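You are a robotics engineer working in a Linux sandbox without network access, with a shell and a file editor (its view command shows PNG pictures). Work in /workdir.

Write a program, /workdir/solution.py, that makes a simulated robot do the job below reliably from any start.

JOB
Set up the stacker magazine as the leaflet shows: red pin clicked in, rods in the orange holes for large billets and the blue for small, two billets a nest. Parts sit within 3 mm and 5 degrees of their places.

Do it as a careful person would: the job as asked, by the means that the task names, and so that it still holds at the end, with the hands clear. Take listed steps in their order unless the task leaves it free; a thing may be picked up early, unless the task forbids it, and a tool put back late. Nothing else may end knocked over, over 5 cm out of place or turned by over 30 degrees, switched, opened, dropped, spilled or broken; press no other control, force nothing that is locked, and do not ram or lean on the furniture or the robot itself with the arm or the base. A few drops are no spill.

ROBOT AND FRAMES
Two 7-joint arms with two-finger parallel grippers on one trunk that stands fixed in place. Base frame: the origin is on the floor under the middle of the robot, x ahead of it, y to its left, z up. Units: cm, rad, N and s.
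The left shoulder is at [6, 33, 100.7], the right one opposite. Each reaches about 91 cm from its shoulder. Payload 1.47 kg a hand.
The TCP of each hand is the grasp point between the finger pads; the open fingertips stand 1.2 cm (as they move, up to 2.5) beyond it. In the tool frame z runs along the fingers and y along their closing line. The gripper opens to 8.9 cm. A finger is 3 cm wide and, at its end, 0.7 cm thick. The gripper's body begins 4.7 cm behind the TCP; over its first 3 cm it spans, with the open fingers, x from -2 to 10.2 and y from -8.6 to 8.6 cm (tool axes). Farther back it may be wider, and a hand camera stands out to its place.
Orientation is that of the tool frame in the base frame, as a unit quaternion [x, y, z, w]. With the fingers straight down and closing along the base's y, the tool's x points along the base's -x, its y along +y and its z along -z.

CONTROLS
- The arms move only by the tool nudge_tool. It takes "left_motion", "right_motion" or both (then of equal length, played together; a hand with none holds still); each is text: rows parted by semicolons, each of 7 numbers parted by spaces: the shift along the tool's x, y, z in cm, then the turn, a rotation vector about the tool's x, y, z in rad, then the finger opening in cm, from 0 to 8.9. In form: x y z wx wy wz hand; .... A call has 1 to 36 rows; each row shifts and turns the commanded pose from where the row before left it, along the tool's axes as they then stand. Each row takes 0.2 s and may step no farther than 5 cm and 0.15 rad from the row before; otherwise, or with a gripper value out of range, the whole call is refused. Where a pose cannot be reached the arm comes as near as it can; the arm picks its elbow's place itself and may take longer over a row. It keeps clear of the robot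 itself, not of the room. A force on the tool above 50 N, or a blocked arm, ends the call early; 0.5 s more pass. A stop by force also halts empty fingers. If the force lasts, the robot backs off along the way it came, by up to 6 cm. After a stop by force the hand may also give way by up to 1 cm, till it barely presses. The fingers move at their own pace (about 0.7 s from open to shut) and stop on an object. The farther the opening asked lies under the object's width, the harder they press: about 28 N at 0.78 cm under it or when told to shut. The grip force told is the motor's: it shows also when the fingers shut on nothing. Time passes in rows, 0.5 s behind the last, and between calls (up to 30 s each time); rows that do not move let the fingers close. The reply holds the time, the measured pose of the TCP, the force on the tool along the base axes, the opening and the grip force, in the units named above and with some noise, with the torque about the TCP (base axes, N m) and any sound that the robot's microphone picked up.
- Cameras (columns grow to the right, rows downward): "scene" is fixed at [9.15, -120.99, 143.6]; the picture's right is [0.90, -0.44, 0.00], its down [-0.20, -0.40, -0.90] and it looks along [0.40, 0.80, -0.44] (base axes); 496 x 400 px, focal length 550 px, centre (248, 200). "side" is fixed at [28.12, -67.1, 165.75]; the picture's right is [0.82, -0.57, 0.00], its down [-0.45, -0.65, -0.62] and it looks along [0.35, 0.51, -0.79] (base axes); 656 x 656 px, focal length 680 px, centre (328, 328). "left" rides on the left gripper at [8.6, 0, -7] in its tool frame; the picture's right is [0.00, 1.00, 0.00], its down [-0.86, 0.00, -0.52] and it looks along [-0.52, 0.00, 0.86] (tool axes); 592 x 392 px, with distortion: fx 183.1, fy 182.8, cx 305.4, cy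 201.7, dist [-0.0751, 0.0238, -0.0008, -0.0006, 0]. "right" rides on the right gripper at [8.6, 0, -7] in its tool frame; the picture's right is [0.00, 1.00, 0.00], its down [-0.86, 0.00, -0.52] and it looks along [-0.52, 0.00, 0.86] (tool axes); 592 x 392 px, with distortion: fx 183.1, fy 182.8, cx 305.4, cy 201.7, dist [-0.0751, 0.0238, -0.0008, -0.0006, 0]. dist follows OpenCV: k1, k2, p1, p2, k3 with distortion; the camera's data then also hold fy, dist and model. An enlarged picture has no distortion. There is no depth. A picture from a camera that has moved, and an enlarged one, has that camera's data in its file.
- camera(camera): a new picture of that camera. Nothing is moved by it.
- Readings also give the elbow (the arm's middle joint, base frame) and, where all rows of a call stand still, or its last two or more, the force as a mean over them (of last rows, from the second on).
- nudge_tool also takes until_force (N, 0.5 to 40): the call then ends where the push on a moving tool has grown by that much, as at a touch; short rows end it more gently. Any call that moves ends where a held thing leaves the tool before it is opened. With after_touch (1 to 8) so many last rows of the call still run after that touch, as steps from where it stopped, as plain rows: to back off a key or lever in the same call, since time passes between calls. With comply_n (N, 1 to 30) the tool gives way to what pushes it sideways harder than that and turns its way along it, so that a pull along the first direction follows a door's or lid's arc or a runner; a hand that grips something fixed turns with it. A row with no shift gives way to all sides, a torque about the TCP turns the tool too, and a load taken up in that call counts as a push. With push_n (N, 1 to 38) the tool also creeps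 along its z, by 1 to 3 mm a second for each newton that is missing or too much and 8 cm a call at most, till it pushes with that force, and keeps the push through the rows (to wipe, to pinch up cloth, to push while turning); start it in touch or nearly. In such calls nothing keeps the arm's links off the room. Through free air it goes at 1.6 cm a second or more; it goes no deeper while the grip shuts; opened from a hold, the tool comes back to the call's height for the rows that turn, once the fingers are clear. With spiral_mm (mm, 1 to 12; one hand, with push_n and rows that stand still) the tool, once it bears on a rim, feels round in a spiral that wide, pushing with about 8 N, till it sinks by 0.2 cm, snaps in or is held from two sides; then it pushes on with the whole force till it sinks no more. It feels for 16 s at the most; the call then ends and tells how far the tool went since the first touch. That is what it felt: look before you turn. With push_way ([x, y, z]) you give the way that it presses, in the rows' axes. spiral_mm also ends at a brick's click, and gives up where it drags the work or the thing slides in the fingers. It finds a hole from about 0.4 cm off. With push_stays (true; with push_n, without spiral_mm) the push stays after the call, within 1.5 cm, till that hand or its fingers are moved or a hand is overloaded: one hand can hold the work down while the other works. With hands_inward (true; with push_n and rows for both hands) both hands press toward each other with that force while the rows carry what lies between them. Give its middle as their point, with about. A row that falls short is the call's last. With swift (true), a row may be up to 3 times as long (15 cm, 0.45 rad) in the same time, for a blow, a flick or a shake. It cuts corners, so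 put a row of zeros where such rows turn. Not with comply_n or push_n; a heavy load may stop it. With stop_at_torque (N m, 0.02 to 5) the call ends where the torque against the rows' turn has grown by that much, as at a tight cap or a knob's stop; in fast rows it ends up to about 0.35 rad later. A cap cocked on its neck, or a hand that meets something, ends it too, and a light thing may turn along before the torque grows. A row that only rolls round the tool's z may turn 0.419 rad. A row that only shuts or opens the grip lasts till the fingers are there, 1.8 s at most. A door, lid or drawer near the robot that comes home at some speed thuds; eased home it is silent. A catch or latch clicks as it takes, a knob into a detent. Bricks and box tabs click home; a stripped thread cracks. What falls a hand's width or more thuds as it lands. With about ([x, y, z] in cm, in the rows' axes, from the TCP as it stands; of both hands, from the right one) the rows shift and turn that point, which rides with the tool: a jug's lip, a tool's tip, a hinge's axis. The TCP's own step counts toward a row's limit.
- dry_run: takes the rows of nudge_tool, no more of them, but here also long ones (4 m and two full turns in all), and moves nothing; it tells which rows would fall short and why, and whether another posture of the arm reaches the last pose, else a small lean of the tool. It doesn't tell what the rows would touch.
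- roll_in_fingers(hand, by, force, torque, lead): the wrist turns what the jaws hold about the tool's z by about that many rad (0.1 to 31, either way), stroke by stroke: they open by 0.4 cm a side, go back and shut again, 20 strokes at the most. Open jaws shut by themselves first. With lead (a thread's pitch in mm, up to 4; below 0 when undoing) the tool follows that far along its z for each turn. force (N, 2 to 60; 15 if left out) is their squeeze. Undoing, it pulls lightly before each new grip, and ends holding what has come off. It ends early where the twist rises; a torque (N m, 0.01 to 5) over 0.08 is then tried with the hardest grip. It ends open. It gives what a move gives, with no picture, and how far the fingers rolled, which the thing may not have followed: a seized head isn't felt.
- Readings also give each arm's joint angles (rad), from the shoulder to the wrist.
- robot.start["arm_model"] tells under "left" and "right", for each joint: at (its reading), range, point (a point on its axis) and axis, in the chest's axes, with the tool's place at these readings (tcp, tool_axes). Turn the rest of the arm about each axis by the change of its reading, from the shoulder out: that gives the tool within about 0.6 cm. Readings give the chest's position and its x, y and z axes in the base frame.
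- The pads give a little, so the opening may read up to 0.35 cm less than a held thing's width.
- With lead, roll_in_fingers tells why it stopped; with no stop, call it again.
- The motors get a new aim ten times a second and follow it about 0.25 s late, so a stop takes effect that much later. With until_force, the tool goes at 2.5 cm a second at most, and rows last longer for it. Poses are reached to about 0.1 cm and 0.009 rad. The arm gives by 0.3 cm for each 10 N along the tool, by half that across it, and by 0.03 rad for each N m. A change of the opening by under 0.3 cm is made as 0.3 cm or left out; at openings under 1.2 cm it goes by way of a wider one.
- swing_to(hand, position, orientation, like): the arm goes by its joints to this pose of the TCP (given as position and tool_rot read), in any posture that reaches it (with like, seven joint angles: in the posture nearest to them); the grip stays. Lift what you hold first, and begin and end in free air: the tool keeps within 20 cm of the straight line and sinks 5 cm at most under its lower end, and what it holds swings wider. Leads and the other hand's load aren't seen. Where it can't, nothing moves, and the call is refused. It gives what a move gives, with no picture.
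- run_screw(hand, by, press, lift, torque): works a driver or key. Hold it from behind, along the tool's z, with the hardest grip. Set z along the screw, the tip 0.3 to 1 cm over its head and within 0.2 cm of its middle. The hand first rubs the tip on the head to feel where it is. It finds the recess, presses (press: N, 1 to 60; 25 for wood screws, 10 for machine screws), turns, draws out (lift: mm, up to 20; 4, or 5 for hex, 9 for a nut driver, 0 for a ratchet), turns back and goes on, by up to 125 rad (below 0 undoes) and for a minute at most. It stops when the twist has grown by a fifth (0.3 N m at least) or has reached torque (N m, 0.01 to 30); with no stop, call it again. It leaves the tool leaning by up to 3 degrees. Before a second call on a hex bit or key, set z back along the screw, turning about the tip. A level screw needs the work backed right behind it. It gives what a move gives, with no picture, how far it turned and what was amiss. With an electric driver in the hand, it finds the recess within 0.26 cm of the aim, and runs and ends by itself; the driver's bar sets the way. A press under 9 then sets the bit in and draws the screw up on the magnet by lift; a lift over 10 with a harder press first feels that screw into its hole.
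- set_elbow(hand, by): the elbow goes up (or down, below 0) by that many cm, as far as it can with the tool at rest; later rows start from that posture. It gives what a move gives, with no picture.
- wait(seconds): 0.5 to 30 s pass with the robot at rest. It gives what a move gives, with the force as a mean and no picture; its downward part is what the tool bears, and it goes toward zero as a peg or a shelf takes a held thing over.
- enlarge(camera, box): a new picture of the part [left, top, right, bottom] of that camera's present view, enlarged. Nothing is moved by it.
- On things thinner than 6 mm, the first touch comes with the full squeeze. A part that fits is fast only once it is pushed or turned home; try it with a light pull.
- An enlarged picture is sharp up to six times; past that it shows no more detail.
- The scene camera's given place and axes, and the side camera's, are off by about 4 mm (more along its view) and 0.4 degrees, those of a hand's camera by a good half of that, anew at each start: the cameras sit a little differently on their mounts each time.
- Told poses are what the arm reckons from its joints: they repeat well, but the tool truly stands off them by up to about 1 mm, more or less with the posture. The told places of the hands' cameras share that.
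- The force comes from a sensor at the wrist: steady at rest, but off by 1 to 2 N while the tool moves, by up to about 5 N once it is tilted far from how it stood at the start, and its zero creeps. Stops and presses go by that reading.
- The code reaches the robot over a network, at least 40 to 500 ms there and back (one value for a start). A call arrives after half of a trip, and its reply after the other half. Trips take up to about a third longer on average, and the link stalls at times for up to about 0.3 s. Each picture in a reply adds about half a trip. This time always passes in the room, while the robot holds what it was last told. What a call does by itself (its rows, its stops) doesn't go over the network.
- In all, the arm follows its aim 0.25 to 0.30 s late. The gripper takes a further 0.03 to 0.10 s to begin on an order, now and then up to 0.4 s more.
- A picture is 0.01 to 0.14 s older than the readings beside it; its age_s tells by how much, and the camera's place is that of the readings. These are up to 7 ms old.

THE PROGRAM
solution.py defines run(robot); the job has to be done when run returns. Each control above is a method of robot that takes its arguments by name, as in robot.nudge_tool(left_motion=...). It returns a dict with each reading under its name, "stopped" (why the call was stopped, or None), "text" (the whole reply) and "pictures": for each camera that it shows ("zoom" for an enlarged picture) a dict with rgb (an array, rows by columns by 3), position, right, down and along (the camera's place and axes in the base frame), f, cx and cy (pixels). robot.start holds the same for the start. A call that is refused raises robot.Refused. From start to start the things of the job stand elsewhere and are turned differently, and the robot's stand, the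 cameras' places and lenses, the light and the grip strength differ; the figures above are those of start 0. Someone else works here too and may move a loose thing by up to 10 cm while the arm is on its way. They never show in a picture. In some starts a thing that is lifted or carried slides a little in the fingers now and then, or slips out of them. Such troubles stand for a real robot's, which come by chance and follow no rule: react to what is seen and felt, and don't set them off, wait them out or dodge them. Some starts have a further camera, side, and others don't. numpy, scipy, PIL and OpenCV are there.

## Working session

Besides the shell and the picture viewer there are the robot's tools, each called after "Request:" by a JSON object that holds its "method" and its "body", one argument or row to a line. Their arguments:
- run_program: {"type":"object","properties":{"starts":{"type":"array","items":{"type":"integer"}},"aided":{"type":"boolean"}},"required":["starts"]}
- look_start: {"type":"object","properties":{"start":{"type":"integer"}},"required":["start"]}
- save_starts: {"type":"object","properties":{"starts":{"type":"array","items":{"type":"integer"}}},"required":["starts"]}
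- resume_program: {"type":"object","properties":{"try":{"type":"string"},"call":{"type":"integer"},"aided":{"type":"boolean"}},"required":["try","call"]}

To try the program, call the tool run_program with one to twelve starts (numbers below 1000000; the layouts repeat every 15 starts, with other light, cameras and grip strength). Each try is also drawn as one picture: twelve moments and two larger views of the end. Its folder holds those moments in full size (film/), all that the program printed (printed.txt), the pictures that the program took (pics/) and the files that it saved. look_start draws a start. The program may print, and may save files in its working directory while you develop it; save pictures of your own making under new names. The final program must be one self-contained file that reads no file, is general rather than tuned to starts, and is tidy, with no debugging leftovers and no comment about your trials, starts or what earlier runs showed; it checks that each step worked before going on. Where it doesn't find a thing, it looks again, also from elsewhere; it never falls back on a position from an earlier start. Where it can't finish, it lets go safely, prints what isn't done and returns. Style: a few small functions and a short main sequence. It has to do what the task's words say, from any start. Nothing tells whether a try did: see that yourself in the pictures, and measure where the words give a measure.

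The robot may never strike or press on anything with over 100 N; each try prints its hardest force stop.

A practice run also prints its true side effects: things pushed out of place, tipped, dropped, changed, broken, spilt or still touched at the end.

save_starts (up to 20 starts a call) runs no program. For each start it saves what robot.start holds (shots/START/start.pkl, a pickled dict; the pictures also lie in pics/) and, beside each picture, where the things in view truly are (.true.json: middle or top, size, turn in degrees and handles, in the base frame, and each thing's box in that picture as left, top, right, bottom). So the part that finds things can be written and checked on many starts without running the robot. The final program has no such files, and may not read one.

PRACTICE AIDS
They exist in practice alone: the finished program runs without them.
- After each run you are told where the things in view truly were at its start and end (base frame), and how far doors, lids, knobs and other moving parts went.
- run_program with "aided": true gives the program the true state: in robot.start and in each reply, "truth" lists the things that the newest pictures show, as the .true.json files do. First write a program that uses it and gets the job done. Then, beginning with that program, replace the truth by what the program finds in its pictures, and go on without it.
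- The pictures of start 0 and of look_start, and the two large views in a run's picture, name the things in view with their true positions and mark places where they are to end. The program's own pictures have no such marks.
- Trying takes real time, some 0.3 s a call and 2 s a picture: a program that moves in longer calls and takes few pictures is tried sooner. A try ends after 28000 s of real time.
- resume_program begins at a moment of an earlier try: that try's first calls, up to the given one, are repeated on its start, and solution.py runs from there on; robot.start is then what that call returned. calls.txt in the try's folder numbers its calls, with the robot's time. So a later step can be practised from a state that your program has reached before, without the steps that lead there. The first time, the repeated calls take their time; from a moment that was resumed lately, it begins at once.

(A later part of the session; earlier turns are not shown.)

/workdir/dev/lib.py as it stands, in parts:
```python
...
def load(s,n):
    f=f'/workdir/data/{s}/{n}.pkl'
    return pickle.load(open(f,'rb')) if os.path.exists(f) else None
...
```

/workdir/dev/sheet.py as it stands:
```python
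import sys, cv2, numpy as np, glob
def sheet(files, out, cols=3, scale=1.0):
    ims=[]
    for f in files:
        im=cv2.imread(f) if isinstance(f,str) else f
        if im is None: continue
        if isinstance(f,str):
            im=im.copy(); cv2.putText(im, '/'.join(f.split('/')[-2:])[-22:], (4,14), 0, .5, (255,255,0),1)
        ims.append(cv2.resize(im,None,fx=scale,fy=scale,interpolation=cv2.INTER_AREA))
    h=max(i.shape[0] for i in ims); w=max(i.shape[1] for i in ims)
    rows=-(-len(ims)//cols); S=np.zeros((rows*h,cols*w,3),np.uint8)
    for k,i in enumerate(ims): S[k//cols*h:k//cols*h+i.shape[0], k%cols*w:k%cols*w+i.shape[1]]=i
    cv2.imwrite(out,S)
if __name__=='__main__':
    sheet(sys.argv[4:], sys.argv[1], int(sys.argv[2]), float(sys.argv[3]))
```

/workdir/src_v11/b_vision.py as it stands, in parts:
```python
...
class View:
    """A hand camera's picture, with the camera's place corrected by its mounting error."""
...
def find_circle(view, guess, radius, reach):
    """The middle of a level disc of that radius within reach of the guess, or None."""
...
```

```bash
cd /workdir && cat src/e_plan.py src/f_find.py
```

```text
# ---------------------------------------------------------------- choosing how to take and put a part

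STANDING_TILTS, LYING_TILTS = (20, 25, 30, 40, 50), (-25, -15, 5, 20, 30, 45, 55)  # of the hand, in degrees


@dataclass(eq=False)
class Hold:
    """How a part sits in the hand: the point on its axis that lies depth below its top, and that axis (tool frame)."""
    point: np.ndarray
    axis: np.ndarray
    depth: float
    width: float
    opening: float
    yaw: float
    tilt: float
    cost: float
    exact: bool

    @property
    def top(self):
        return self.point + self.depth * self.axis

    @property
    def loose(self):
        return self.width + 0.9


@dataclass
class Pose:
    """The hand's yaw and tilt at a part, and how far the hand is above where the hold would have it."""
    cost: float
    yaw: float = 0.0
    tilt: float = 0.0
    rise: float = 0.0

    @property
    def axes(self):
        return frame(self.yaw, self.tilt)

    def tcp(self, hold, part):
        return part.top - hold.depth * part.axis - self.axes @ hold.point + self.rise * UP


@dataclass
class Move:
    """One part's way: the arm and hold that take it, and the place that it is put in."""
    cost: float
    arm: Arm
    hold: Hold
    part: Part
    taking: Pose
    place: Part = None
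    putting: Pose = None

    @property
    def grip_tcp(self):
        return self.taking.tcp(self.hold, self.part)


def carry_height(bench, kind=None):
    """The height of the TCP at which a hand, and what it holds, passes over everything."""
    return bench.height + 17 + (3.8 if kind is ROD else 0)


def hold_of(part, yaw, tilt, depth, width, cost, offset=0.0):
    """The hold with the pads' middle at a depth below the part's top, or as near to that as the floor allows."""
    axes, point = frame(yaw, tilt), part.top - depth * part.axis
    tcp = point + offset - 1.1 * axes[:, 2]
    fingers = hand_points(width)[0] @ axes.T
    if part.lying:
        under = unit(part.axis[2] * part.axis - UP)
        tcp -= under * max(0, np.max((tcp + fingers - point) @ under) - part.kind.radius - 0.3)
    tcp[2] += max(0, part.middle[2] - part.half_height + 0.25 - tcp[2] - fingers[:, 2].min())
    axis, opening = axes.T @ part.axis, min(1.5 * width + 0.9, width + 2.2)
    skew = math.asin(abs(axis[1])) if abs(axis[1]) < 0.83 else None
    if skew is not None:
        # The closing pads turn a part that lies askew between them straight.
        axis, opening = unit(axis * (1, 0, 1)), max(opening, width / math.cos(skew) + 0.8 + 3 * math.tan(skew))
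    return Hold(axes.T @ (point - tcp), axis, depth, width, opening, yaw, tilt, cost, part.true and (skew or 0) < 0.5)


def holds(bench, part):
    """The ways to hold a part: across it, or end to end if it lies and is short."""
    kind = part.kind
    if not part.lying:
        tilts = STANDING_TILTS if part.axis[2] > 0 else (65,)
        return [hold_of(part, 0, tilt * DEG, *kind.grips[0], 0) for tilt in tilts]
    skews = (0, -12, 12, -24, 24, -38, 38, -52, 52)[:9 if kind is ROD else 3]
    found = []
    for (rank, (depth, width)), turn, skew, tilt in product(enumerate(kind.grips), (0, 180), skews, LYING_TILTS):
        if abs(skew) < 30 or depth > 2:
            # Slanted fingertips touch little of a thin part, which then swings between them or escapes.
            slant = max(abs(tilt) - 20, 0) * (0.6 if depth > kind.length else 0.5 * (kind is ROD and tilt < 0))
            cost = 0.4 * rank + 0.1 * abs(skew) + slant
            found.append(hold_of(part, part.bearing + (turn + skew) * DEG, tilt * DEG, depth, width, cost))
    if kind is ROD:
        found += [replace(hold, opening=hold.width + 0.8, cost=hold.cost + 2) for hold in found
                  if abs(math.sin(hold.yaw - part.bearing)) < 0.01]
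    for yaw in np.append(part.bearing + np.array([90, -90]) * DEG, bench.plate[3] + np.arange(4) * 90 * DEG):
        skew = abs(heading(yaw) @ part.axis)
        if skew < 0.5 and kind.length < 6 and part.true:
            for tilt, shift in product((0, 15, 20), np.arange(-1.2, 1.3, 0.2)):
                hold = hold_of(part, yaw, tilt * DEG, kind.length / 2, round(kind.length + 0.5 * skew, 1),
                               3 + 2 * skew + 10 * abs(shift), shift * heading(yaw))
                foot = hold.top - kind.length * hold.axis
                if abs(foot[0]) < 1.8 and foot[2] < fingertip(hold.width):
                    found.append(hold)
    if kind in (LARGE, SMALL):
        found += [hold_of(part, part.bearing + turn * DEG, tilt * DEG, kind.length / 2, kind.length, 8, lift * UP)
                  for turn, tilt, lift in product((90, -90), (0, 15, 30), np.multiply((0.5, 0.8, 0.95), kind.radius))]
    return found


def orientations(bench, hold, place):
    """The yaws and tilts at which a part in that hold stands or lies as it should."""
    pitch = math.atan2(hold.axis[0], -hold.axis[2])
    for tilt in {round(wrapped(tilt), 5) for tilt in (hold.tilt, *(pitch + np.arange(4) * 90 * DEG))}:
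        axis = frame(0.0, tilt) @ hold.axis
        if -31 * DEG < tilt < 81 * DEG and abs(axis[2] - place.axis[2]) < (0.1 if place.lying else 1e-6):
            if abs(hold.axis[1]) < 0.5 or abs(tilt - hold.tilt) < 1e-3:
                yaws = ([place.bearing - math.atan2(axis[1], axis[0])] if place.lying
                        else bench.plate[3] + np.arange(48) * 7.5 * DEG)
                yield from ((yaw, tilt) for yaw in yaws)


def best_pose(arm, bench, hold, part, choices, opening, slack=0.0):
    """Of some yaws and tilts, the hand's best pose for having a part at its place, or up to slack above it."""
    azimuth, poses = arm.azimuth(part.top), []
    for yaw, tilt in choices:
        pose = Pose(0, yaw, tilt)
        turn, axes, tcp = wrapped(yaw - azimuth), pose.axes, pose.tcp(hold, part)
        above = at_height(tcp, carry_height(bench, part.kind))
        spare = min(arm.spare_reach(tcp, axes), arm.spare_reach(above, axes) + 0.5)
        if spare > 1 and abs(turn) < (0.9 if tilt > LEVEL else 2.8):
            poses.append(Pose(0.4 * turn ** 2 + 1.5 * abs(tilt - USUAL) + 3 / min(spare, 6), azimuth + turn, tilt))
    if not poses:
        return Pose(math.inf)
    blocks = [block for block in bench.blocks() if apart(block, part.top) < 36 + block[5]]
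    fingers, body = hand_points(opening)
    points = np.concatenate([fingers, hand_points(hold.width)[0], body])
    margin = np.repeat((0, 0.4, WRIST_RADIUS), (2 * len(fingers), len(body), 5))
    best = Pose(math.inf)
    for rise in np.arange(0, slack + 0.1, 0.25)[::-1]:
        for pose in sorted(poses, key=lambda pose: pose.cost):
            if pose.cost + 3 * rise + 1 / 1.2 >= best.cost:
                break
            tcp, axes = pose.tcp(hold, part) + rise * UP, pose.axes
            hand = np.concatenate([tcp + points @ axes.T, arm.wrist_axle(tcp, axes)])
            room = min(np.min(bench.clearance(hand, blocks) - margin) + bench.leeway, 1.2)
            cost = pose.cost + 3 * rise + 1 / max(room, 0.01)
            if room <= 0.1 or np.min(bench.over_top(hand) - margin) < 0.15:
                poses.remove(pose)
            elif cost < best.cost:
                best = Pose(cost, pose.yaw, pose.tilt, rise)
    return best


def takings(arms, bench, parts):
    """All ways to take one of the parts. Ways that have failed cost more; a hand leaves to the other its near rods."""
    parts = parts + [part.flipped() for part in parts if part.lying and part.kind is not PIN]
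    for part in parts:
        for arm, hold in product(arms, holds(bench, part)):
            choices = [(hold.yaw, hold.tilt)] if part.lying else orientations(bench, hold, part)
            pose = best_pose(arm, bench.without(part), hold, part, choices, hold.opening)
            if pose.cost < math.inf:
                move = Move(pose.cost + hold.cost, arm, hold, part, pose)
                move.cost += 4 * bench.failures(move.grip_tcp, 0.5)
                move.cost -= 0.1 * apart(part.top, arm.shoulder * (1, -1, 1)) * (part.kind is ROD and not part.lying)
                yield move


def slack_at(bench, place):
    """How far above its place a part may be let go: a billet as soon as the rods guide it."""
    if place.kind in (LARGE, SMALL) and bench.on_plate(place):
        return bench.plate[2] - HOLE_DEPTH + ROD.length - 1.2 - (place.top[2] - place.kind.length)
    return 0.75 if place.lying else 0.0


def best_move(bench, moves, place):
    """The best of some ways to take a part, completed by a way to put it in that place; or None."""
    best, known = None, {}
    for move in sorted(moves, key=lambda move: move.cost):
        hold = move.hold
        if best and move.cost + 1.3 > best.cost:
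            break
        if hold.exact or bench.floor(place.middle) == bench.height:
            key = (move.arm, hold.tilt, hold.depth, *hold.point.round(2), *hold.axis.round(2))
            if key not in known:
                known[key] = best_pose(move.arm, bench.without(move.part), hold, place,
                                       orientations(bench, hold, place), hold.loose, slack_at(bench, place))
            if move.cost + known[key].cost < (best.cost if best else math.inf):
                best = replace(move, cost=move.cost + known[key].cost, place=place, putting=known[key])
    return best


def resting_places(bench, kind):
    """Free places where a part can be put down to be taken anew: standing first, and far from the bench's edge."""
    spots = [on(bench.plate, (-14.5, y), -PLATE_SIZE[2]) for y in sorted(range(-24, 25, 4), key=abs)]
    standing = [on(bench.rack, hole, -RACK_DEPTH) for hole in RACK_HOLES] if kind is ROD else spots
    if kind is PIN:
        standing, spots = [], [on(bench.plate, (-3.5, -5.75))] + spots
    places = [Part(kind, foot + kind.length * UP, UP) for foot in standing]
    places += [Part(kind, spot + kind.radius * UP + axis * kind.length / 2, axis)
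               for spot in spots for axis in heading(np.radians([0, 45, -45, 90, -90, 135, -135]))]
    for place in places:
        spine = place.top - np.outer(np.linspace(0, 1, 5) * kind.length, place.axis)
        blocks = [block for block in bench.blocks() if block[2] > bench.floor(place.middle)]
        if bench.clearance(spine - place.lying * kind.radius * UP, blocks).min() > kind.radius + 1.5:
            yield place


def detour(arms, bench, moves, goal, stages=2):
    """The best of some ways to take a part, on to a resting place from which the goal can be reached; or None."""
    found = []
    for place in resting_places(bench, goal.kind) if moves and stages else ():
        first = (stages > 1 or not place.lying) and best_move(bench, moves, place)
        onward = first and plan(arms, bench.without(first.part), [place], goal, (stages - 1) * place.lying)
        if onward:
            found.append((first.cost + onward.cost + 4 * (bench.floor(place.middle) == bench.height), first))
        if len(found) == 4:
            break
    return min(found, key=lambda item: item[0], default=(0, None))[1]


def plan(arms, bench, parts, goal, stages=2):
    """The best move of one of the parts, to the goal or else towards it; or None."""
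    moves = list(takings(arms, bench, parts))
    return best_move(bench, moves, goal) or detour(arms, bench, moves, goal, stages)


def rolls(bench, billet):
    """Ways to lap the shut fingers over a lying billet and roll it in line with the plate: billet, hold, path."""
    kind = billet.kind
    for turn, lap in product((90, -90), (3.5, 2.5, 1.5, 0.8)):
        end = billet.middle - lap * heading(billet.bearing + turn * DEG)
        inwards = abs(end[0] - bench.plate[0]) < abs(billet.middle[0] - bench.plate[0])
        if inwards and bench.clearance(end, bench.blocks()) > kind.radius - 1:
            for skew, tilt, shift in product((0, -15, 15, -30, 30), (45 * DEG, 55 * DEG), (0, -1.2, 1.2)):
                yaw, point = billet.bearing + (turn + skew) * DEG, (-1.5 - kind.radius, 0, fingertip(0) - lap)
                hold = Hold(np.array(point), billet.axis @ frame(yaw, tilt), kind.length / 2 + shift, 0, 0, yaw, tilt,
                            0.05 * abs(skew) + abs(shift) - 3 * lap, False)
                yield billet, hold, [-(lap + 0.5) * (heading(yaw) + frame(yaw, tilt)[:, 2])]


def slews(bench, rod):
    """Ways to work an end of a rod away from a wall, by strokes that push it on and roll it aside: rod, hold, path."""
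    for end, turn in product((rod, rod.flipped()), (90, -90)):
        wall = end.bearing - wrapped(4 * (end.bearing - bench.plate[3])) / 4
        ahead, side = -heading(wall), heading(wall + turn * DEG)
        if bench.clearance(end.top + UP + 2.5 * side, bench.blocks()) > 0.8:
            stroke = np.array([(1.4, 0), (1.9, 1.4), (1.3, 1.4), (1.3, 0)]) @ [ahead, side]
            path = [*(point + 0.6 * n * ahead for n in range(5) for point in stroke), np.zeros(3)]
            for facing, tilt, shift in product((90, -90), (0, 10), np.arange(0, 1.3, 0.2)):
                cost = 5 * shift + 0.1 * tilt
                yield end, hold_of(end, wall + facing * DEG, tilt * DEG, -1.9, 0, cost, shift * side), path


def best_shove(arms, bench, part):
    """The best way to shift a lying rod or billet that cannot be gripped where it is: move and path; or None."""
    others, found = bench.without(part), []
    for (end, hold, path), arm in product((slews if part.kind is ROD else rolls)(others, part), arms):
        pose = best_pose(arm, others, hold, end, [(hold.yaw, hold.tilt)], 0.0)
        if pose.cost < math.inf:
            found.append((Move(pose.cost + hold.cost, arm, hold, end, pose), path))
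    return min(found, key=lambda item: item[0].cost, default=None)


def rods_in_the_way(arms, bench, part, goal):
    """The fewest placed rods that have to go for a fallen part to be taken out from among them."""
    rods = [rod for rod in bench.placed if rod.kind is ROD]
    bare = bench.without(*rods)

    def met(move):
        hand = np.concatenate([*hand_points(move.hold.opening), hand_points(move.hold.width)[0]])
        return [rod for rod in rods if distance_to(rod.block, move.grip_tcp + hand @ move.taking.axes.T).min() < 0.55]

    moves = [replace(move, cost=move.cost + 5 * len(met(move))) for move in takings(arms, bare, [part])]
    move = detour(arms, bare, moves, goal)
    return met(move) if move else []


# ---------------------------------------------------------------- looking over the bench

# Where the left hand looks down from, round by round, as (x, y from the bench's middle); the right hand mirrors it.
LOOKOUTS = [[(62, 14), (66, 40)], [(54, 24), (54, 42)], [(69, 20), (70, 34)]]


def overview(arms, middle, spots):
    """Wide pictures of both hands from above some spots, as (arm, picture)."""
    shots = []
    for arm in busy_first(arms):
        make_way(arms, arm)
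        for x, y in spots:
            arm.travel(np.array([x, middle + y * arm.sign, arm.home[2] - 1]), 0.0, USUAL)
            arm.spread()
            shots.append((arm, arm.shot(WIDE)))
    return shots


def find_plate(views):
    """The plate's pose, roughly, from the pattern of its rings; or None."""
    found = []
    for depth in np.arange(34, 50, 1.3):
        places = grid(np.array([70, 0, views[0].origin[2] - depth]), (22, 45), 0.25)
        rings = np.array([ring_map(view, places, 0.25) for view in views])
        maps = {1: rings.max(0), -1: -rings.min(0)}
        found.append(best_pose_of([(point, maps[warmth]) for point, warmth in RINGS], places, 0.25))
    score, plate = max(found, key=lambda item: item[0])
    note('plate', score, plate)  #DEV
    return plate if score > 0.5 else None


def find_rack(views, bench):
    """The rack's pose from the pattern of its rods' tops; or None."""
    height = RACK_SIZE[2] - RACK_DEPTH + ROD.length
    places = grid(on(bench.plate, (0, 0), height - PLATE_SIZE[2]), (20, 55), 0.1)
    tops = np.max([circle_map(view, places, 0.1, ROD.radius) for view in views], 0)
    tops *= np.linalg.norm(places - bench.plate[:3], axis=-1) > 24
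    score, rack = best_pose_of([(hole, tops) for hole in RACK_HOLES], places, 0.1)
    note('rack', score, rack)  #DEV
    return rack - (0, 0, height - RACK_SIZE[2], 0) if score > 0.55 else None


def study_plate(arms, plate, shots):
    """Each hand views the plate from three sides, which tells how its camera sits; gives the plate's pose."""
    poses = []
    for arm in busy_first(arms):
        make_way(arms, arm)
        target = on(plate, (0, 6 * arm.sign))
        azimuth, own = arm.azimuth(target), [shot for owner, shot in shots if owner is arm]
        spot = arm.shoulder + min(apart(target, arm.shoulder) - 3, 69) * heading(azimuth)
        spot[2] = plate[2] + 15
        for turn, tilt in ((-75, 25), (0, 45), (75, 25)):
            arm.travel(spot, azimuth + turn * DEG, tilt * DEG)
            own.append(arm.shot())
        arm.mount, pose = calibrate(own, *calibrate(own, arm.mount, plate))
        poses.append(pose)
    return np.mean(poses, 0)


def standing_in(views, bench, kind, floor, rise=0.0):
    """Parts that stand on a floor, or so far above it, as (score, part). Holes look like rods' tops but are black."""
    step = 0.1 if kind is ROD else 0.15
    places = grid(at_height(bench.plate, floor + rise + kind.length), (30, 75), step)
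    maps = [circle_map(view, places, step, kind.radius - 0.03) *
            (view.colours(places)[..., 0] > np.median(view.image[..., 0]) - 0.6) for view in views]
    score = np.sort([widened(each, 2) for each in maps], 0)[-2:].mean(0) if kind is ROD else np.max(maps, 0)
    score *= (bench.floor(places) == floor) & (bench.clearance(places, []) > 0)
    for value, cell in peaks(score, places, 0.6, 1 + kind.radius):
        side = 0 if kind is ROD else best_ends(views, kind, places[cell] - [np.outer((kind.length, 0), UP)])[0]
        yield value + side / 4, Part(kind, places[cell], UP)


def resting_part(views, bench, kind, ends):
    """The cylinder near two ends, lying level if that fits as well as any slope; (score, part)."""
    score, ends = fit_ends(views, kind, ends, (1, 1, 1))
    level = ends * (1, 1, 0) + (bench.floor(ends.mean(0)) + kind.radius) * UP
    level_score, level = fit_ends(views, kind, level, (1, 1, 0))
    is_level = level_score > score - 0.05 or np.abs(ends - level)[:, 2].max() < 0.5
    score, ends = (level_score, level) if is_level else (score - 0.05, ends)
    axis = unit(ends[1] - ends[0])
    spine = ends.mean(0) + np.outer(np.linspace(-0.5, 0.5, 9), kind.length * axis)
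    gap = np.min(spine[:, 2] - bench.floor(spine)) - kind.radius * math.hypot(*axis[:2])
    on_bench = bench.clearance(spine[4], []) > 0.3 and abs(spine[4, 1] - bench.plate[1]) < BENCH_END - 1.5
    return score * (on_bench and -1 < gap < (1.5 if kind is ROD else 8)), Part(kind, spine[-1], axis)


def fallen_in(views, bench, kind):
    """Rods or billets that lie or lean anywhere, as (score, part): each bar of one view is sought in depth."""
    heights, found = bench.height + kind.radius + np.arange(0, 11, 0.45), []
    for view in views:
        for ends in bars_in(view, kind, heights[4]):
            near = [other for other in views if not np.isnan(other.colours(ends[None])).any()]
            if len(near) > 1 and bench.clearance(ends.mean(0), []) > 0:
                pairs = np.array([view.towards(ends, np.c_[pair,]) for pair in product(heights, heights)
                                  if abs(pair[0] - pair[1]) < 0.9 * kind.length])
                slides = np.multiply.outer(np.arange(-1, 1.1, 0.25), unit(np.diff(pairs, axis=1)))
                score, ends = best_ends(near, kind, (pairs + slides).reshape(-1, 2, 3))
                if score > 0.5:
                    found.append(resting_part(near, bench, kind, ends))
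    return found


def cocked_in(views, bench):
    """Rods that are wedged askew in the mouth of a hole, as (score, part)."""
    tops = [-ROD.length * frame(yaw * DEG, tilt * DEG)[:, 2] for yaw, tilt in product(range(0, 360, 10), (16, 24, 31))]
    holes = [(bench.plate, hole) for hole, _ in RINGS] + [(bench.rack, hole) for hole in RACK_HOLES]
    for mouth in (on(fixture, hole, -0.4) for fixture, hole in holes):
        score, ends = best_ends(views, ROD, np.array([(mouth, mouth + top) for top in tops]))
        if score > 0.55:
            yield resting_part(views, bench, ROD, ends)


def parts_in(views, bench, kind, anywhere):
    """Parts of a kind where they are kept, or else anywhere that they may have fallen, as (score, part)."""
    if kind is PIN:
        return [pin for view in views for pin in pins_in(view, bench)]
    plate, rack = bench.plate[2], bench.rack[2]
    levels = ([(rack, -RACK_DEPTH), (bench.height, 0), (rack, 0), (plate, 0), (plate, -HOLE_DEPTH)] if kind is ROD else
              [(bench.height, 0), (rack, 0), (plate, 0), (plate, kind.length), (plate, ROD.length - HOLE_DEPTH)])
    found = [item for level in levels[:None if anywhere else 1] for item in standing_in(views, bench, kind, *level)]
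    if anywhere:
        found += [*fallen_in(views, bench, kind), *(cocked_in(views, bench) if kind is ROD else ())]
    return found


def take_stock(views, bench, thorough):
    """Notes the loose parts that the views show; tells whether that is all of them."""
    bench.loose = []
    for anywhere, kind in product((False, True)[:1 + thorough], KINDS):
        found = parts_in(views, bench, kind, anywhere) if bench.missing(kind) else []
        for score, part in sorted(found, key=lambda item: 0.1 * bench.failures(item[1].middle, 4) - item[0]):
            if bench.missing(kind) and score > 0.68 and bench.has_room_for(part):
                bench.loose.append(part)
                if anywhere: note('FOUND', kind.name, score, part.middle, 'b%.0f e%.0f' % (part.bearing / DEG, math.asin(part.axis[2]) / DEG))  #DEV
        if found: note('stock', kind.name, bench.missing(kind), *['%.2f' % s for s in sorted([s for s, p in found])[::-1][:14]])  #DEV
    return not any(map(bench.missing, KINDS))


def survey(arms, bench):
    """Looks for the loose parts, from further spots as long as some are missing; gives the views."""
    views = []
    for spots in LOOKOUTS:
        views += [View(shot, arm.mount) for arm, shot in overview(arms, bench.plate[1], spots)]
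        if bench.rack is None:
            bench.leaflet, bench.rack = leaflet_foot(views, bench), find_rack(views, bench)
        if bench.rack is not None and take_stock(views, bench, spots is LOOKOUTS[-1]):
            break
    if bench.rack is None:
        raise Trouble("the rack of rods was not found")
    return views


def label_kind(views, bench, nest):
    """The billets that a nest is for: its label is orange for large and blue for small."""
    places = grid(on(bench.plate, nest + LABEL), (0.5, 2), 0.05)
    warmth = np.nansum([np.exp(view.colours(places)) @ (1, 0, -1) for view in views], 0)
    note('label', warmth.mean())  #DEV
    return LARGE if np.sum(warmth ** 3) > 0 else SMALL


def find_bench(arms):
    """Looks for the magazine's plate, to which all else is related, and measures its pose."""
    shots = []
    for x in (62, 54, 69):
        shots += overview(arms, 0.0, [(x, 19)])
        plate = find_plate([View(shot, arm.mount) for arm, shot in shots])
        if plate is not None:
            for arm in arms:
                arm.keep_from(plate[1] + WALL)
            return Bench(study_plate(arms, plate, shots))
    raise Trouble("the magazine's plate was not found")
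```

```bash
cd /workdir && cat src/g_act.py
```

```text
# ---------------------------------------------------------------- handling the parts

# How far ahead a rod is tried at its hole, one after the other: between the pads it can only swing to and fro.
PECKS = (0, -0.3, 0.3, -0.6, 0.6, -0.9, 0.9, -1.2)


def seen_near(view, bench, part, reach=1.5):
    """The part as a close view shows it near where it should be, or None."""
    if part.kind is PIN:
        overlap, pin = (fit_pin(view, bench, [part]) if part.axis[2] > 0.7 else
                        loose_pin(view, bench, part.top - 1.3 * part.axis))
        note('   pin', part.top, overlap, pin.top, pin.bearing / DEG)  #DEV
        return pin if overlap > 0.6 else None
    top = find_circle(view, part.top, part.kind.radius, reach)
    return None if top is None else replace(part, top=top)


def hover(arms, bench, move):
    """Brings the open hand above the part of a move."""
    make_way(arms, move.arm)
    move.arm.travel(at_height(move.grip_tcp, carry_height(bench)), move.taking.yaw, move.taking.tilt)
    move.arm.spread(max(move.arm.opening, min(move.hold.opening + 2, WIDEST)))


def straighten(arm, bench, rod):
    """Pinches a rod that leans in the rack upright, as which it then stays; gives the rod as it now stands."""
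    top = min((on(bench.rack, hole, ROD.length - RACK_DEPTH) for hole in RACK_HOLES + [SPARE_HOLE]),
              key=lambda top: apart(top, rod.top))
    if not 0.65 < math.dist(top, rod.top) < 1.6:
        return rod
    across = math.atan2(*(rod.top - top)[1::-1]) + 90 * DEG - arm.azimuth(top)
    yaw = arm.azimuth(top) + np.clip(wrapped(2 * across) / 2, -0.7, 0.7)
    tcp = top - frame(yaw, USUAL) @ (0, 0, fingertip(1.2) - 0.5)
    note('STRAIGHTEN', rod.top, top)  #DEV
    arm.travel(at_height(tcp, carry_height(bench)), yaw, USUAL)
    arm.opening = 4.2
    if arm.move(tcp, frame(yaw, USUAL), until_force=4):
        arm.grip(1.4)
        arm.grip(4.2)
    arm.rise(carry_height(bench))
    return seen_near(arm.look(), bench, replace(rod, top=top)) or rod


def examine(arm, bench, part):
    """Notes exactly where the part under the hand is. A fallen rod or billet is known from many views already."""
    if part.lying and part.kind is not PIN:
        return part
    seen = seen_near(arm.look(), bench, part, 0.6 if part.kind is ROD and bench.on_plate(part) else 1.5)
    if seen is None:
        bench.failed.append(part.middle)
        raise Trouble(f"a {part.kind.name} is not where it was")
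    seen = straighten(arm, bench, seen) if part.kind is ROD else seen
    bench.forget(part)
    bench.loose.append(seen)
    return seen


def holding(arm, hold):
    """Whether the fingers stand as far apart as the part is wide."""
    return abs(arm.width - hold.width) < 0.55


def touch_down(arm, hold):
    """Feels for what a thin part lies on, and stands so that the closing fingertips just clear it."""
    start, growth = arm.tcp, (fingertip(hold.width) - fingertip(hold.opening)) * math.cos(hold.tilt)
    arm.move(start - (growth + 0.7) * UP, stride=0.12, until_force=3)
    note('   touch_down', arm.stopped, arm.tcp - start, growth)  #DEV
    arm.move(arm.tcp + (growth + 0.05) * UP if arm.stopped else start - 0.15 * UP)


def take(bench, move):
    """Grips a part and lifts it; gives the hold as it came about."""
    arm, hold, part, pose, tcp = move.arm, move.hold, move.part, move.taking, move.grip_tcp
    arm.travel(at_height(tcp, carry_height(bench)), pose.yaw, pose.tilt)
    arm.opening = hold.opening
    arm.move(at_height(tcp, min(tcp[2] + 4, arm.tcp[2])), pose.axes, until_force=8)
    if not part.lying or part.kind is PIN:
        seen = seen_near(arm.look(), bench, part, 0.8)
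        if seen is None or apart(seen.top, part.top) > 0.7:
            raise Trouble(f"a {part.kind.name} has been moved")
    if arm.move(tcp, pose.axes, until_force=6):
        if hold.width < 1.5 and part.axis[2] == 0:
            touch_down(arm, hold)
        arm.grip(hold.width - 0.9)
    if not (arm.gripping and holding(arm, hold)):
        bench.failed.append(tcp)
        raise Trouble(f"the fingers missed a {part.kind.name}")
    hold = replace(hold, point=hold.point + arm.axes.T @ (tcp - arm.tcp) * (1, 0, 1))
    bench.forget(part)
    if not (arm.rise(carry_height(bench, part.kind)) and holding(arm, hold)):
        raise Trouble(f"a {part.kind.name} was lost in lifting")
    return hold


def aim(arm, bench, hold, place):
    """From one picture of the held part and the plate below it: the TCP that brings the part to its place."""
    arm.stay()
    view, held = arm.look(), Part(place.kind, arm.tcp + arm.axes @ hold.top, place.axis)
    seen = place.kind is not ROD and seen_near(view, bench, held) or held
    drift = plate_drift(view, bench.plate, place.top) * bench.on_plate(place)
    note('   aim: held off (tool)', arm.axes.T @ (seen.top - held.top), 'drift', drift)  #DEV
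    return arm.tcp + place.top + drift - seen.top


def ease_down(arm, unloaded, force, lowest):
    """Pushes down in short steps up to a force, a height or a snap. It gives way sideways, or the part would jam."""
    aim_at = arm.tcp
    for _ in range(40):
        load, blocked = arm.force - unloaded, arm.tcp[2] - aim_at[2] > 0.5 + 0.06 * force
        if load[2] > force or blocked or arm.tcp[2] < lowest or "snap" in arm.heard:
            break
        step = np.append(np.clip(0.03 * load[:2], -0.1, 0.1), -0.14)
        aim_at = aim_at + step
        if not arm.play([(*(arm.axes.T @ step), 0, 0, 0), np.zeros(6), np.zeros(6)]):
            return
    if aim_at[2] < arm.tcp[2] - 0.3:
        arm.play([(*(arm.axes.T @ (0.85 * (arm.tcp - aim_at))), 0, 0, 0)])


def insert(arm, kind, pose, tcp):
    """Feels the held pin or rod into the hole below it; tells whether it is in. A long rod would tip in a spiral."""
    rim = tcp[2] + 1.2
    for offset in np.outer(PECKS if kind is ROD else 0, heading(pose.yaw)):
        arm.move(tcp + offset + 2.7 * UP, pose.axes, until_force=8)
        unloaded = arm.force
        arm.move(tcp + offset - 0.4 * UP, pose.axes, until_force=8)
        note('   put: short by', arm.tcp - tcp)  #DEV
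        if kind is PIN and arm.tcp[2] > rim:
            arm.stay(push_n=10, spiral_mm=5, push_way=list(-arm.axes[2]))
            note('   spiral: short by', arm.tcp - tcp)  #DEV
        if arm.tcp[2] < rim if kind is PIN else arm.tcp[2] > tcp[2] + 0.3:
            ease_down(arm, unloaded, 23 if kind is PIN else 9, tcp[2] - 0.6)
            note('   eased: short by', arm.tcp - tcp)  #DEV
        if arm.tcp[2] < rim or not arm.gripping:
            break
        rim = min(rim, arm.tcp[2] - 0.8)
        arm.move(at_height(arm.tcp, tcp[2] + 2.7))
    return arm.tcp[2] < rim


def put(bench, move, hold):
    """Carries the held part to its place, feels it in and lets go."""
    arm, place, pose = move.arm, move.place, move.putting
    tcp = pose.tcp(hold, place)
    arm.travel(at_height(tcp, carry_height(bench, place.kind)), pose.yaw, pose.tilt)
    if not place.lying:
        tcp = aim(arm, bench, hold, place) + pose.rise * UP
    arm.move(at_height(tcp, arm.tcp[2]), pose.axes)
    if not holding(arm, hold):
        raise Trouble(f"a {place.kind.name} was lost on the way")
    if place.kind in (PIN, ROD) and not place.lying:
        arrived = insert(arm, place.kind, pose, tcp)
    else:
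        arm.move(tcp, pose.axes, until_force=6)
        note('   put: short by', arm.tcp - tcp)  #DEV
        arrived = arm.tcp[2] < tcp[2] + (1.5 if place.lying else 0.8)
    if not (arrived and holding(arm, hold)):
        raise Trouble(f"a {place.kind.name} did not get to its place")
    arm.grip(hold.loose)
    arm.rise(carry_height(bench))


def let_go(bench, move):
    """Frees the hand after a failed step. What it still holds is lowered to where it was taken from."""
    arm, tcp = move.arm, move.grip_tcp
    if arm.gripping:
        if apart(arm.tcp, tcp) > 1:
            with suppress(Trouble):
                arm.travel(at_height(tcp, carry_height(bench, move.part.kind)), move.taking.yaw, move.taking.tilt)
        arm.move(at_height(arm.tcp, min(arm.tcp[2], tcp[2])), until_force=6)
        arm.grip(arm.width + 0.9)
    arm.rise(carry_height(bench))


def press_home(arm, bench, place):
    """Presses on the pin's head with the shut fingertips until it snaps in; tells whether it did."""
    for turn in (0, 30, -30):
        if "snap" in arm.heard:
            return True
        tilt, yaw = 20 * DEG, arm.azimuth(place.top) + turn * DEG
        tcp = place.top - frame(yaw, tilt) @ (-1.5, 0, fingertip(0))
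        arm.travel(at_height(tcp, carry_height(bench)), yaw, tilt)
        arm.spread(0.0)
        arm.move(tcp + 2.5 * UP, frame(yaw, tilt))
        unloaded = arm.force
        arm.move(tcp, until_force=4)
        ease_down(arm, unloaded, 35, tcp[2] - 0.5)
        note('   press', arm.tcp - tcp)  #DEV
        arm.rise(carry_height(bench))
    return "snap" in arm.heard


def carry_out(arms, bench, move, goal):
    """Makes a move, planned anew from a close look at its part, and checks that the part sits as it should."""
    arm = move.arm
    try:
        hover(arms, bench, move)
        part = examine(arm, bench, move.part)
        if part is not move.part:
            move = plan([arm], bench, [part], goal) or move
        note_plan(move, goal)  #DEV
        arm.heard = ""
        put(bench, move, take(bench, move))
    except Trouble:
        let_go(bench, move)
        raise
    if move.place is goal and bench.on_plate(goal):
        if not (press_home(arm, bench, goal) if goal.kind is PIN else seen_near(arm.look(), bench, goal, 0.6)):
            raise Trouble(f"a {goal.kind.name} does not sit in its place")
    bench.loose.append(move.place)


def dig_out(arms, bench, part, rods, goal):
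    """Takes some rods back to the rack, and then the fallen part among them out to a resting place."""
    note('DIG', part.middle, [rod.top for rod in rods])  #DEV
    for rod in rods:
        moves = list(takings(arms, bench, [rod]))
        holes = sorted(resting_places(bench, ROD), key=lambda place: (place.lying, -apart(place.top, part.top)))
        if move := next(filter(None, (best_move(bench, moves, hole) for hole in holes)), None):
            carry_out(arms, bench, move, move.place)
    move = detour(arms, bench, list(takings(arms, bench, [part])), goal)
    if move is None:
        raise Trouble(f"a fallen {part.kind.name} is out of reach")
    carry_out(arms, bench, move, move.place)


def shove(arms, bench, move, path):
    """Sets the shut fingers at a lying part and takes them along the path that shifts it."""
    arm, pose = move.arm, move.taking
    note('SHOVE', arm.side, move.part.top, pose.yaw / DEG, pose.tilt / DEG, move.grip_tcp)  #DEV
    hover(arms, bench, move)
    arm.spread(0.0)
    arm.move(move.grip_tcp, pose.axes, until_force=3)
    for tcp in arm.tcp + path:
        arm.move(tcp, stride=0.3, until_force=10)
    arm.rise(carry_height(bench))


def advance(arms, bench, goal):
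    """Makes the next move towards a goal. A fallen part goes first, before it is hemmed in by others."""
    parts = [part for part in bench.loose if part.kind is goal.kind]
    if not parts:
        raise Trouble(f"no {goal.kind.name} was found")
    stored = [part for part in parts if not (part.lying or bench.on_plate(part))]
    for part in (part for part in parts if part not in stored):
        if move := plan(arms, bench, [part], goal):
            return carry_out(arms, bench, move, goal)
        if (bench.on_plate(part) or not stored) and (rods := rods_in_the_way(arms, bench, part, goal)):
            return dig_out(arms, bench, part, rods, goal)
    if move := plan(arms, bench, stored, goal):
        return carry_out(arms, bench, move, goal)
    bench.leeway += 0.15
    for part in (part for part in parts if part.lying and part.kind is not PIN):
        if way := best_shove(arms, bench, part):
            shove(arms, bench, *way)
            raise Trouble(f"a fallen {part.kind.name} had to be shifted away from x = {part.middle[0]:.0f}")
    raise Trouble(f"no {goal.kind.name} is in reach")


def fill(arms, bench, goals, last):
    """Fills the places in their order, up to the last. Where a step fails, it surveys the bench and tries anew."""
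    troubles = Counter()
    for _ in range(5 * len(goals)):
        bench.note_placed(goals)
        empty = [goal for goal in goals if goal not in bench.placed]
        if not empty or goals.index(empty[0]) > goals.index(last):
            return
        try:
            advance(arms, bench, empty[0])
            bench.leeway = 0.0
        except Trouble as trouble:
            note('TROUBLE', trouble)  #DEV
            print(f"Looking again: {trouble}")
            troubles[empty[0], str(trouble)] += 1
            if max(troubles.values()) > 4:
                break
            survey(arms, bench)
    counts = Counter(goal.kind.name for goal in empty)
    raise Trouble("still to go in: " + ", ".join(f"{count} x {name}" for name, count in counts.items()))


def sight_nest(arms, bench, goals, billet):
    """Plans how to pinch a top billet in its nest, and views the bare nest from there: that move and the drift."""
    full = copy(bench)
    full.loose, full.placed = [], [goal for goal in goals if goal is not billet]
    moves = []
    for arm, hold in product(arms, holds(full, billet)):
        pose = best_pose(arm, full, hold, billet, orientations(full, hold, billet), hold.loose, 1.25)
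        moves.append(Move(pose.cost, arm, hold, billet, pose))
    move = min(moves, key=lambda move: move.cost)
    if move.cost == math.inf:
        raise Trouble(f"a nest for {billet.kind.name}s is out of reach")
    hover(arms, bench, move)
    move.arm.stay()
    return move, plate_drift(move.arm.look(), bench.plate, billet.top)


def pinch_rods(arms, bench, arm, billet, drift):
    """Pinches two opposite rods against a billet that is too deep in its nest to be gripped, which centres it."""
    hole, pinches = HOLES[billet.kind][0], []
    span = 2 * (np.linalg.norm(hole) + ROD.radius)
    yaws = bench.plate[3] + math.atan2(hole[1], hole[0]) + np.arange(4) * 90 * DEG
    for hold in (hold_of(billet, 0, tilt * DEG, -0.5, span + 0.5, 0) for tilt in STANDING_TILTS):
        pose = best_pose(arm, bench, hold, billet, product(yaws, [hold.tilt]), WIDEST, 1.5)
        pinches.append(Move(pose.cost, arm, hold, billet, pose))
    pinch = min(pinches, key=lambda pinch: pinch.cost)
    note('PINCH', arm.side, pinch.cost, pinch.taking.yaw / DEG, pinch.taking.tilt / DEG, pinch.grip_tcp, drift)  #DEV
    if pinch.cost == math.inf:
        raise Trouble(f"a {billet.kind.name} cannot be centred in its nest")
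    hover(arms, bench, pinch)
    arm.move(at_height(pinch.grip_tcp + drift, arm.tcp[2]), pinch.taking.axes)
    if arm.move(pinch.grip_tcp + drift, pinch.taking.axes, until_force=4):
        arm.grip(span - 0.9)
        arm.grip(WIDEST)


def shift_back(move, drift, offset):
    """Grips a top billet that is off its place, and shifts it there."""
    arm = move.arm
    arm.opening = move.hold.loose
    if arm.move(move.grip_tcp + drift + offset, move.taking.axes, until_force=6):
        arm.grip(move.hold.width - 0.4)
        arm.move(arm.tcp - offset, until_force=10)
        arm.grip(move.hold.loose)


def centre(arms, bench, billet, move, drift):
    """Sees to it that a billet, which the rods leave some play, sits in the middle of its nest."""
    arm, on_top = move.arm, billet is move.part
    for allowed in (0.12, 0.12, 0.15, 0.2, 0.27) if on_top else (0.18, 0.27, 0.3):
        hover(arms, bench, move)
        arm.stay()
        seen = seen_near(arm.look(), bench, billet, 0.8)
        if seen is None:
            break
        offset = seen.top - billet.top - drift
        note('CENTRE', billet.kind.name, 'top' if on_top else 'lower', offset, 'drift', drift, truth_off(billet))  #DEV
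        if np.linalg.norm(offset) < allowed:
            return
        if on_top:
            shift_back(move, drift, offset)
        else:
            pinch_rods(arms, bench, arm, billet, drift)
        arm.rise(carry_height(bench))
    raise Trouble(f"a {billet.kind.name} does not sit in the middle of its nest")


def places_to_fill(bench, kinds):
    """The places of all parts, in the leaflet's order."""
    plate, nests = bench.plate, list(zip(NESTS, kinds))
    yield Part(PIN, on(plate, RED_HOLE, PIN.length - PIN_SHAFT), UP)
    for nest, kind in nests:
        for hole in HOLES[kind]:
            yield Part(ROD, on(plate, nest + hole, ROD.length - HOLE_DEPTH), UP)
    for layer in (1, 2):
        for nest, kind in nests:
            yield Part(kind, on(plate, nest, layer * kind.length), UP)


@contextmanager
def reported(robot):
    """Prints what isn't done if the steps inside fail, and goes on behind them."""
    try:
        yield
    except (Trouble, robot.Refused) as trouble:
        print("Not done:", trouble)
        note('NOT DONE', trouble)  #DEV


def run(robot):
    robot = Recorder(robot)  #DEV
    arms = [Arm(robot, "left"), Arm(robot, "right")]
    with reported(robot):
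        bench = find_bench(arms)
        views = survey(arms, bench)
        _pickle.dump(dict(plate=bench.plate, rack=bench.rack, leaflet=bench.leaflet), open('bench.pkl', 'wb'))  #DEV
        goals = list(places_to_fill(bench, [label_kind(views, bench, nest) for nest in NESTS]))
        lower, upper = goals[-2 * len(NESTS):-len(NESTS)], goals[-len(NESTS):]
        sights = [sight_nest(arms, bench, goals, billet) for billet in upper]
        for layer in (lower, upper):
            fill(arms, bench, goals, layer[-1])
            for billet, sight in zip(layer, sights):
                with reported(robot):
                    centre(arms, bench, billet, *sight)
    for arm in busy_first(arms):
        with reported(robot):
            arm.park()
```

```bash
cd /workdir && ls runs/049_start436 && ls runs/049_start436/pics | wc -l && cat runs/049_start436/printed.txt && cat dev/t64.py && cat dev/pic2call.py && cat dev/lib.py && ls runs/049_start436/pics | grep zoom.png | tr '\n' ' '
```

```text
calls.txt
film
film.png
pics
printed.txt
solution.py
268
Looking again: a rod was lost in lifting
Looking again: the right hand was stopped on its way
Looking again: a rod has been moved
Looking again: a rod has been moved
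Looking again: a rod has been moved
Looking again: a rod has been moved
Looking again: a rod has been moved
Not done: still to go in: 4 x rod, 4 x large billet, 2 x small billet
# rebuild the world of a final run from its pictures: t64.py rundir plate_y nplaced
from lib import *
from PIL import Image
import glob,sys
run=sys.argv[1].rstrip('/')+'/pics/'
nums=[int(f[-12:-9]) for f in sorted(glob.glob(run+'*_zoom.png'))]
def shot(n):
    j=json.load(open(run+'%03d_zoom.json'%n)); d={k:np.array(v) if isinstance(v,list) else v for k,v in j.items()}
    d['rgb']=np.array(Image.open(run+'%03d_zoom.png'%n).convert('RGB')); return d
y=float(sys.argv[2]); plate=np.array([72,y,77.2,0]); M={}
for n in nums[:12]: print(n,shot(n)['position'].round(1),shot(n)['rgb'].shape)
first=[shot(n)['position'][1]>0 for n in nums[:2]]
sides=['left' if f else 'right' for f in first]
own={sides[0]:[nums[0]],sides[1]:[nums[1]]}
own[sides[1]]+=nums[2:5]; own[sides[0]]+=nums[5:8]; P=[]
for side,ns in own.items():
    o=[shot(n) for n in ns]; M[side],p=calibrate(o,*calibrate(o,np.zeros(6),plate)); print(side,M[side],p); P.append(p)
b=Bench(np.mean(P,0))
side=lambda s:'right' if s['position'][1]<b.plate[1] else 'left'
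v0=[View(s,M[side(s)]) for s in map(shot,nums[8:12])]
b.leaflet=leaflet_foot(v0,b); b.rack=find_rack(v0,b)
goals=list(places_to_fill(b,[LARGE,SMALL,LARGE])); b.placed=goals[:int(sys.argv[3])]
pickle.dump(dict(plate=b.plate,rack=b.rack,leaflet=b.leaflet,loose=[],placed=[(p.kind.name,p.top,p.axis) for p in b.placed],mounts=M),open('tmp/w.pkl','wb'))
print(b.plate,b.rack)
import sys,glob
r=glob.glob(f'/workdir/runs/{sys.argv[1]}')[0]
pics=[f[-12:-9] for f in sorted(glob.glob(r+'/pics/*_zoom.png'))]
calls=[l.split()[0] for l in open(r+'/calls.txt') if 'enlarge' in l]
m=dict(zip(pics,calls)); print({p:m[p] for p in sys.argv[2:]})
import glob, pickle, json, os, sys, time
sys.path.insert(0,'/workdir/dev')
from sheet import sheet
for f in sorted(glob.glob('/workdir/'+os.environ.get('SRC','src')+'/*.py')): exec(compile(open(f).read(), f, 'exec'))
def note(*a): pass
def note_move(*a): pass
np.set_printoptions(precision=3, suppress=True, linewidth=170)
def load(s,n):
    f=f'/workdir/data/{s}/{n}.pkl'
    return pickle.load(open(f,'rb')) if os.path.exists(f) else None
def truth(s): return json.load(open(f'/workdir/data/{s}/truth.json'))
def gray(a,lo=0,hi=1): return cv2.cvtColor(np.uint8(np.clip((a[::-1,::-1]-lo)/(hi-lo),0,1)*255),cv2.COLOR_GRAY2BGR)
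def rgbof(c): return np.uint8(np.clip(np.nan_to_num(np.exp(c)-15),0,255))[::-1,::-1,::-1].copy()
004_zoom.png 008_zoom.png 011_zoom.png 014_zoom.png 018_zoom.png 026_zoom.png 029_zoom.png 033_zoom.png 037_zoom.png 039_zoom.png 045_zoom.png 048_zoom.png 055_zoom.png 062_zoom.png 069_zoom.png 074_zoom.png 077_zoom.png 095_zoom.png 097_zoom.png 107_zoom.png 131_zoom.png 133_zoom.png 140_zoom.png 147_zoom.png 150_zoom.png 152_zoom.png 159_zoom.png 166_zoom.png 169_zoom.png 171_zoom.png 178_zoom.png 184_zoom.png 188_zoom.png 190_zoom.png 196_zoom.png 203_zoom.png 206_zoom.png 209_zoom.png 215_zoom.png 222_zoom.png 226_zoom.png 228_zoom.png 236_zoom.png 264_zoom.png 268_zoom.png 270_zoom.png 278_zoom.png 280_zoom.png 283_zoom.png 285_zoom.png 291_zoom.png 294_zoom.png 300_zoom.png 307_zoom.png 311_zoom.png 313_zoom.png 320_zoom.png 327_zoom.png 335_zoom.png 338_zoom.png 346_zoom.png 348_zoom.png 354_zoom.png 356_zoom.png 359_zoom.png 361_zoom.png 364_zoom.png 366_zoom.png 368_zoom.png 370_zoom.png 374_zoom.png 377_zoom.png 380_zoom.png 383_zoom.png 388_zoom.png 390_zoom.png 393_zoom.png 395_zoom.png 397_zoom.png 399_zoom.png 405_zoom.png 407_zoom.png 409_zoom.png 411_zoom.png 414_zoom.png 416_zoom.png 421_zoom.png 424_zoom.png 429_zoom.png 431_zoom.png 434_zoom.png 436_zoom.png 438_zoom.png 440_zoom.png 446_zoom.png 448_zoom.png 450_zoom.png 452_zoom.png 455_zoom.png 457_zoom.png 462_zoom.png 465_zoom.png 470_zoom.png 472_zoom.png 475_zoom.png 477_zoom.png 479_zoom.png 481_zoom.png 486_zoom.png 489_zoom.png 491_zoom.png 493_zoom.png 496_zoom.png 498_zoom.png 503_zoom.png 506_zoom.png 511_zoom.png 513_zoom.png 516_zoom.png 518_zoom.png 520_zoom.png 522_zoom.png 527_zoom.png 529_zoom.png 531_zoom.png 533_zoom.png 537_zoom.png 539_zoom.png 543_zoom.png 546_zoom.png 
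```

View /workdir/runs/049_start436/pics/383_zoom.png

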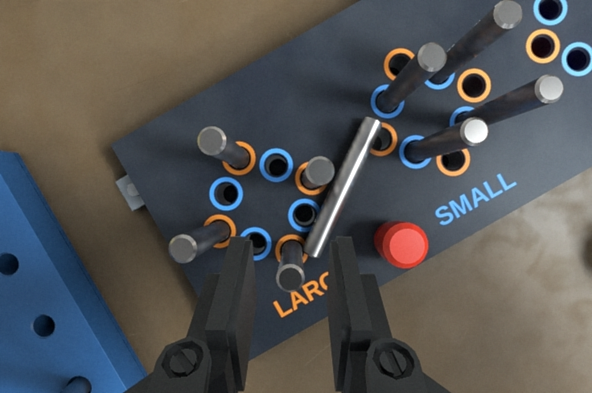

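View /workdir/runs/049_start436/pics/380_zoom.png

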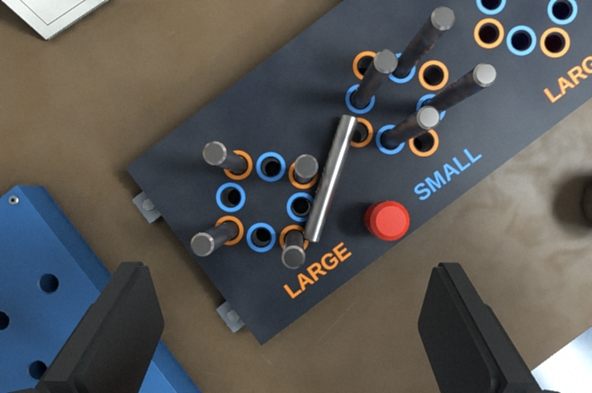

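```bash
cd /workdir && cat > dev/t80.py <<'EOF'
from lib import *
from PIL import Image
run='runs/049_start436/pics/'
def shot(n):
    j=json.load(open(run+'%03d_zoom.json'%n)); d={k:np.array(v) if isinstance(v,list) else v for k,v in j.items()}
    d['rgb']=np.array(Image.open(run+'%03d_zoom.png'%n).convert('RGB')); return d
w=pickle.load(open('tmp/w.pkl','rb'))
import lib
def note(*a): print(*a)
lib.note=note
for n in (380,383,421,424,462,465,503,506,543,546):
    v=View(shot(n),w['mounts']['left']); print(n, v.origin)
    for name,top,axis in w['placed'][1:9]:
        find_circle(v,top,0.6,0.8)
EOF
PYTHONPATH=dev python dev/t64.py runs/049_start436 -8.5 9 && PYTHONPATH=dev python dev/t80.py | head -60; grep -n "" runs/049_start436/calls.txt | sed -n '225,300p' | cut -c1-150
```

```text
225:225 347.3 s nudge_tool
226:226 348.3 s nudge_tool
227:227 349.7 s nudge_tool
228:228 349.7 s enlarge
229:229 352.1 s swing_to
230:230 354.3 s swing_to
231:231 355.5 s nudge_tool
232:232 355.5 s enlarge
233:233 358.1 s nudge_tool
234:234 358.2 s enlarge
235:235 361.4 s nudge_tool
236:236 362.6 s nudge_tool
237:237 363.9 s nudge_tool
238:238 364.9 s nudge_tool
239:239 367.4 s swing_to
240:240 368.8 s nudge_tool
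241:241 368.8 s enlarge
242:242 371.2 s swing_to
243:243 371.2 s enlarge
244:244 373.8 s swing_to
245:245 376.4 s swing_to
246:246 376.4 s enlarge
247:247 378.8 s swing_to
248:248 378.9 s enlarge
249:249 384.2 s swing_to
250:250 385.5 s swing_to
251:251 387.0 s swing_to
252:252 388.7 s swing_to
253:253 388.7 s enlarge
254:254 389.9 s swing_to
255:255 392.2 s nudge_tool
256:256 392.3 s enlarge
257:257 394.7 s nudge_tool
258:258 395.7 s nudge_tool
259:259 397.3 s nudge_tool
260:260 399.1 s swing_to
261:261 399.9 s nudge_tool
262:262 400.0 s enlarge
263:263 401.2 s nudge_tool
264:264 405.2 s nudge_tool
265:265 407.2 s nudge_tool
266:266 408.2 s nudge_tool
267:267 409.6 s nudge_tool
268:268 409.7 s enlarge
269:269 412.2 s swing_to
270:270 413.6 s swing_to
271:271 414.6 s nudge_tool
272:272 414.7 s enlarge
273:273 417.2 s nudge_tool
274:274 417.2 s enlarge
275:275 419.7 s nudge_tool
276:276 420.9 s nudge_tool
277:277 422.5 s nudge_tool
278:278 423.9 s swing_to
279:279 425.4 s swing_to
280:280 426.2 s nudge_tool
281:281 426.3 s enlarge
282:282 427.5 s nudge_tool
283:283 431.6 s nudge_tool
284:284 433.7 s nudge_tool
285:285 435.1 s nudge_tool
286:286 436.5 s nudge_tool
287:287 436.5 s enlarge
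288:288 438.4 s nudge_tool
289:289 441.0 s swing_to
290:290 442.2 s swing_to
291:291 443.4 s swing_to
292:292 445.5 s swing_to
293:293 446.7 s swing_to
294:294 448.5 s swing_to
295:295 448.5 s enlarge
296:296 450.4 s swing_to
297:297 452.7 s nudge_tool
298:298 452.8 s enlarge
299:299 455.2 s nudge_tool
300:300 456.2 s nudge_toolTraceback (most recent call last):
  File "/workdir/dev/t64.py", line 2, in <module>
    from lib import *
  File "/workdir/dev/lib.py", line 3, in <module>
    from sheet import sheet
  File "/workdir/dev/sheet.py", line 1, in <module>
    import sys, cv2, numpy as np, glob
ModuleNotFoundError: No module named 'cv2'
```

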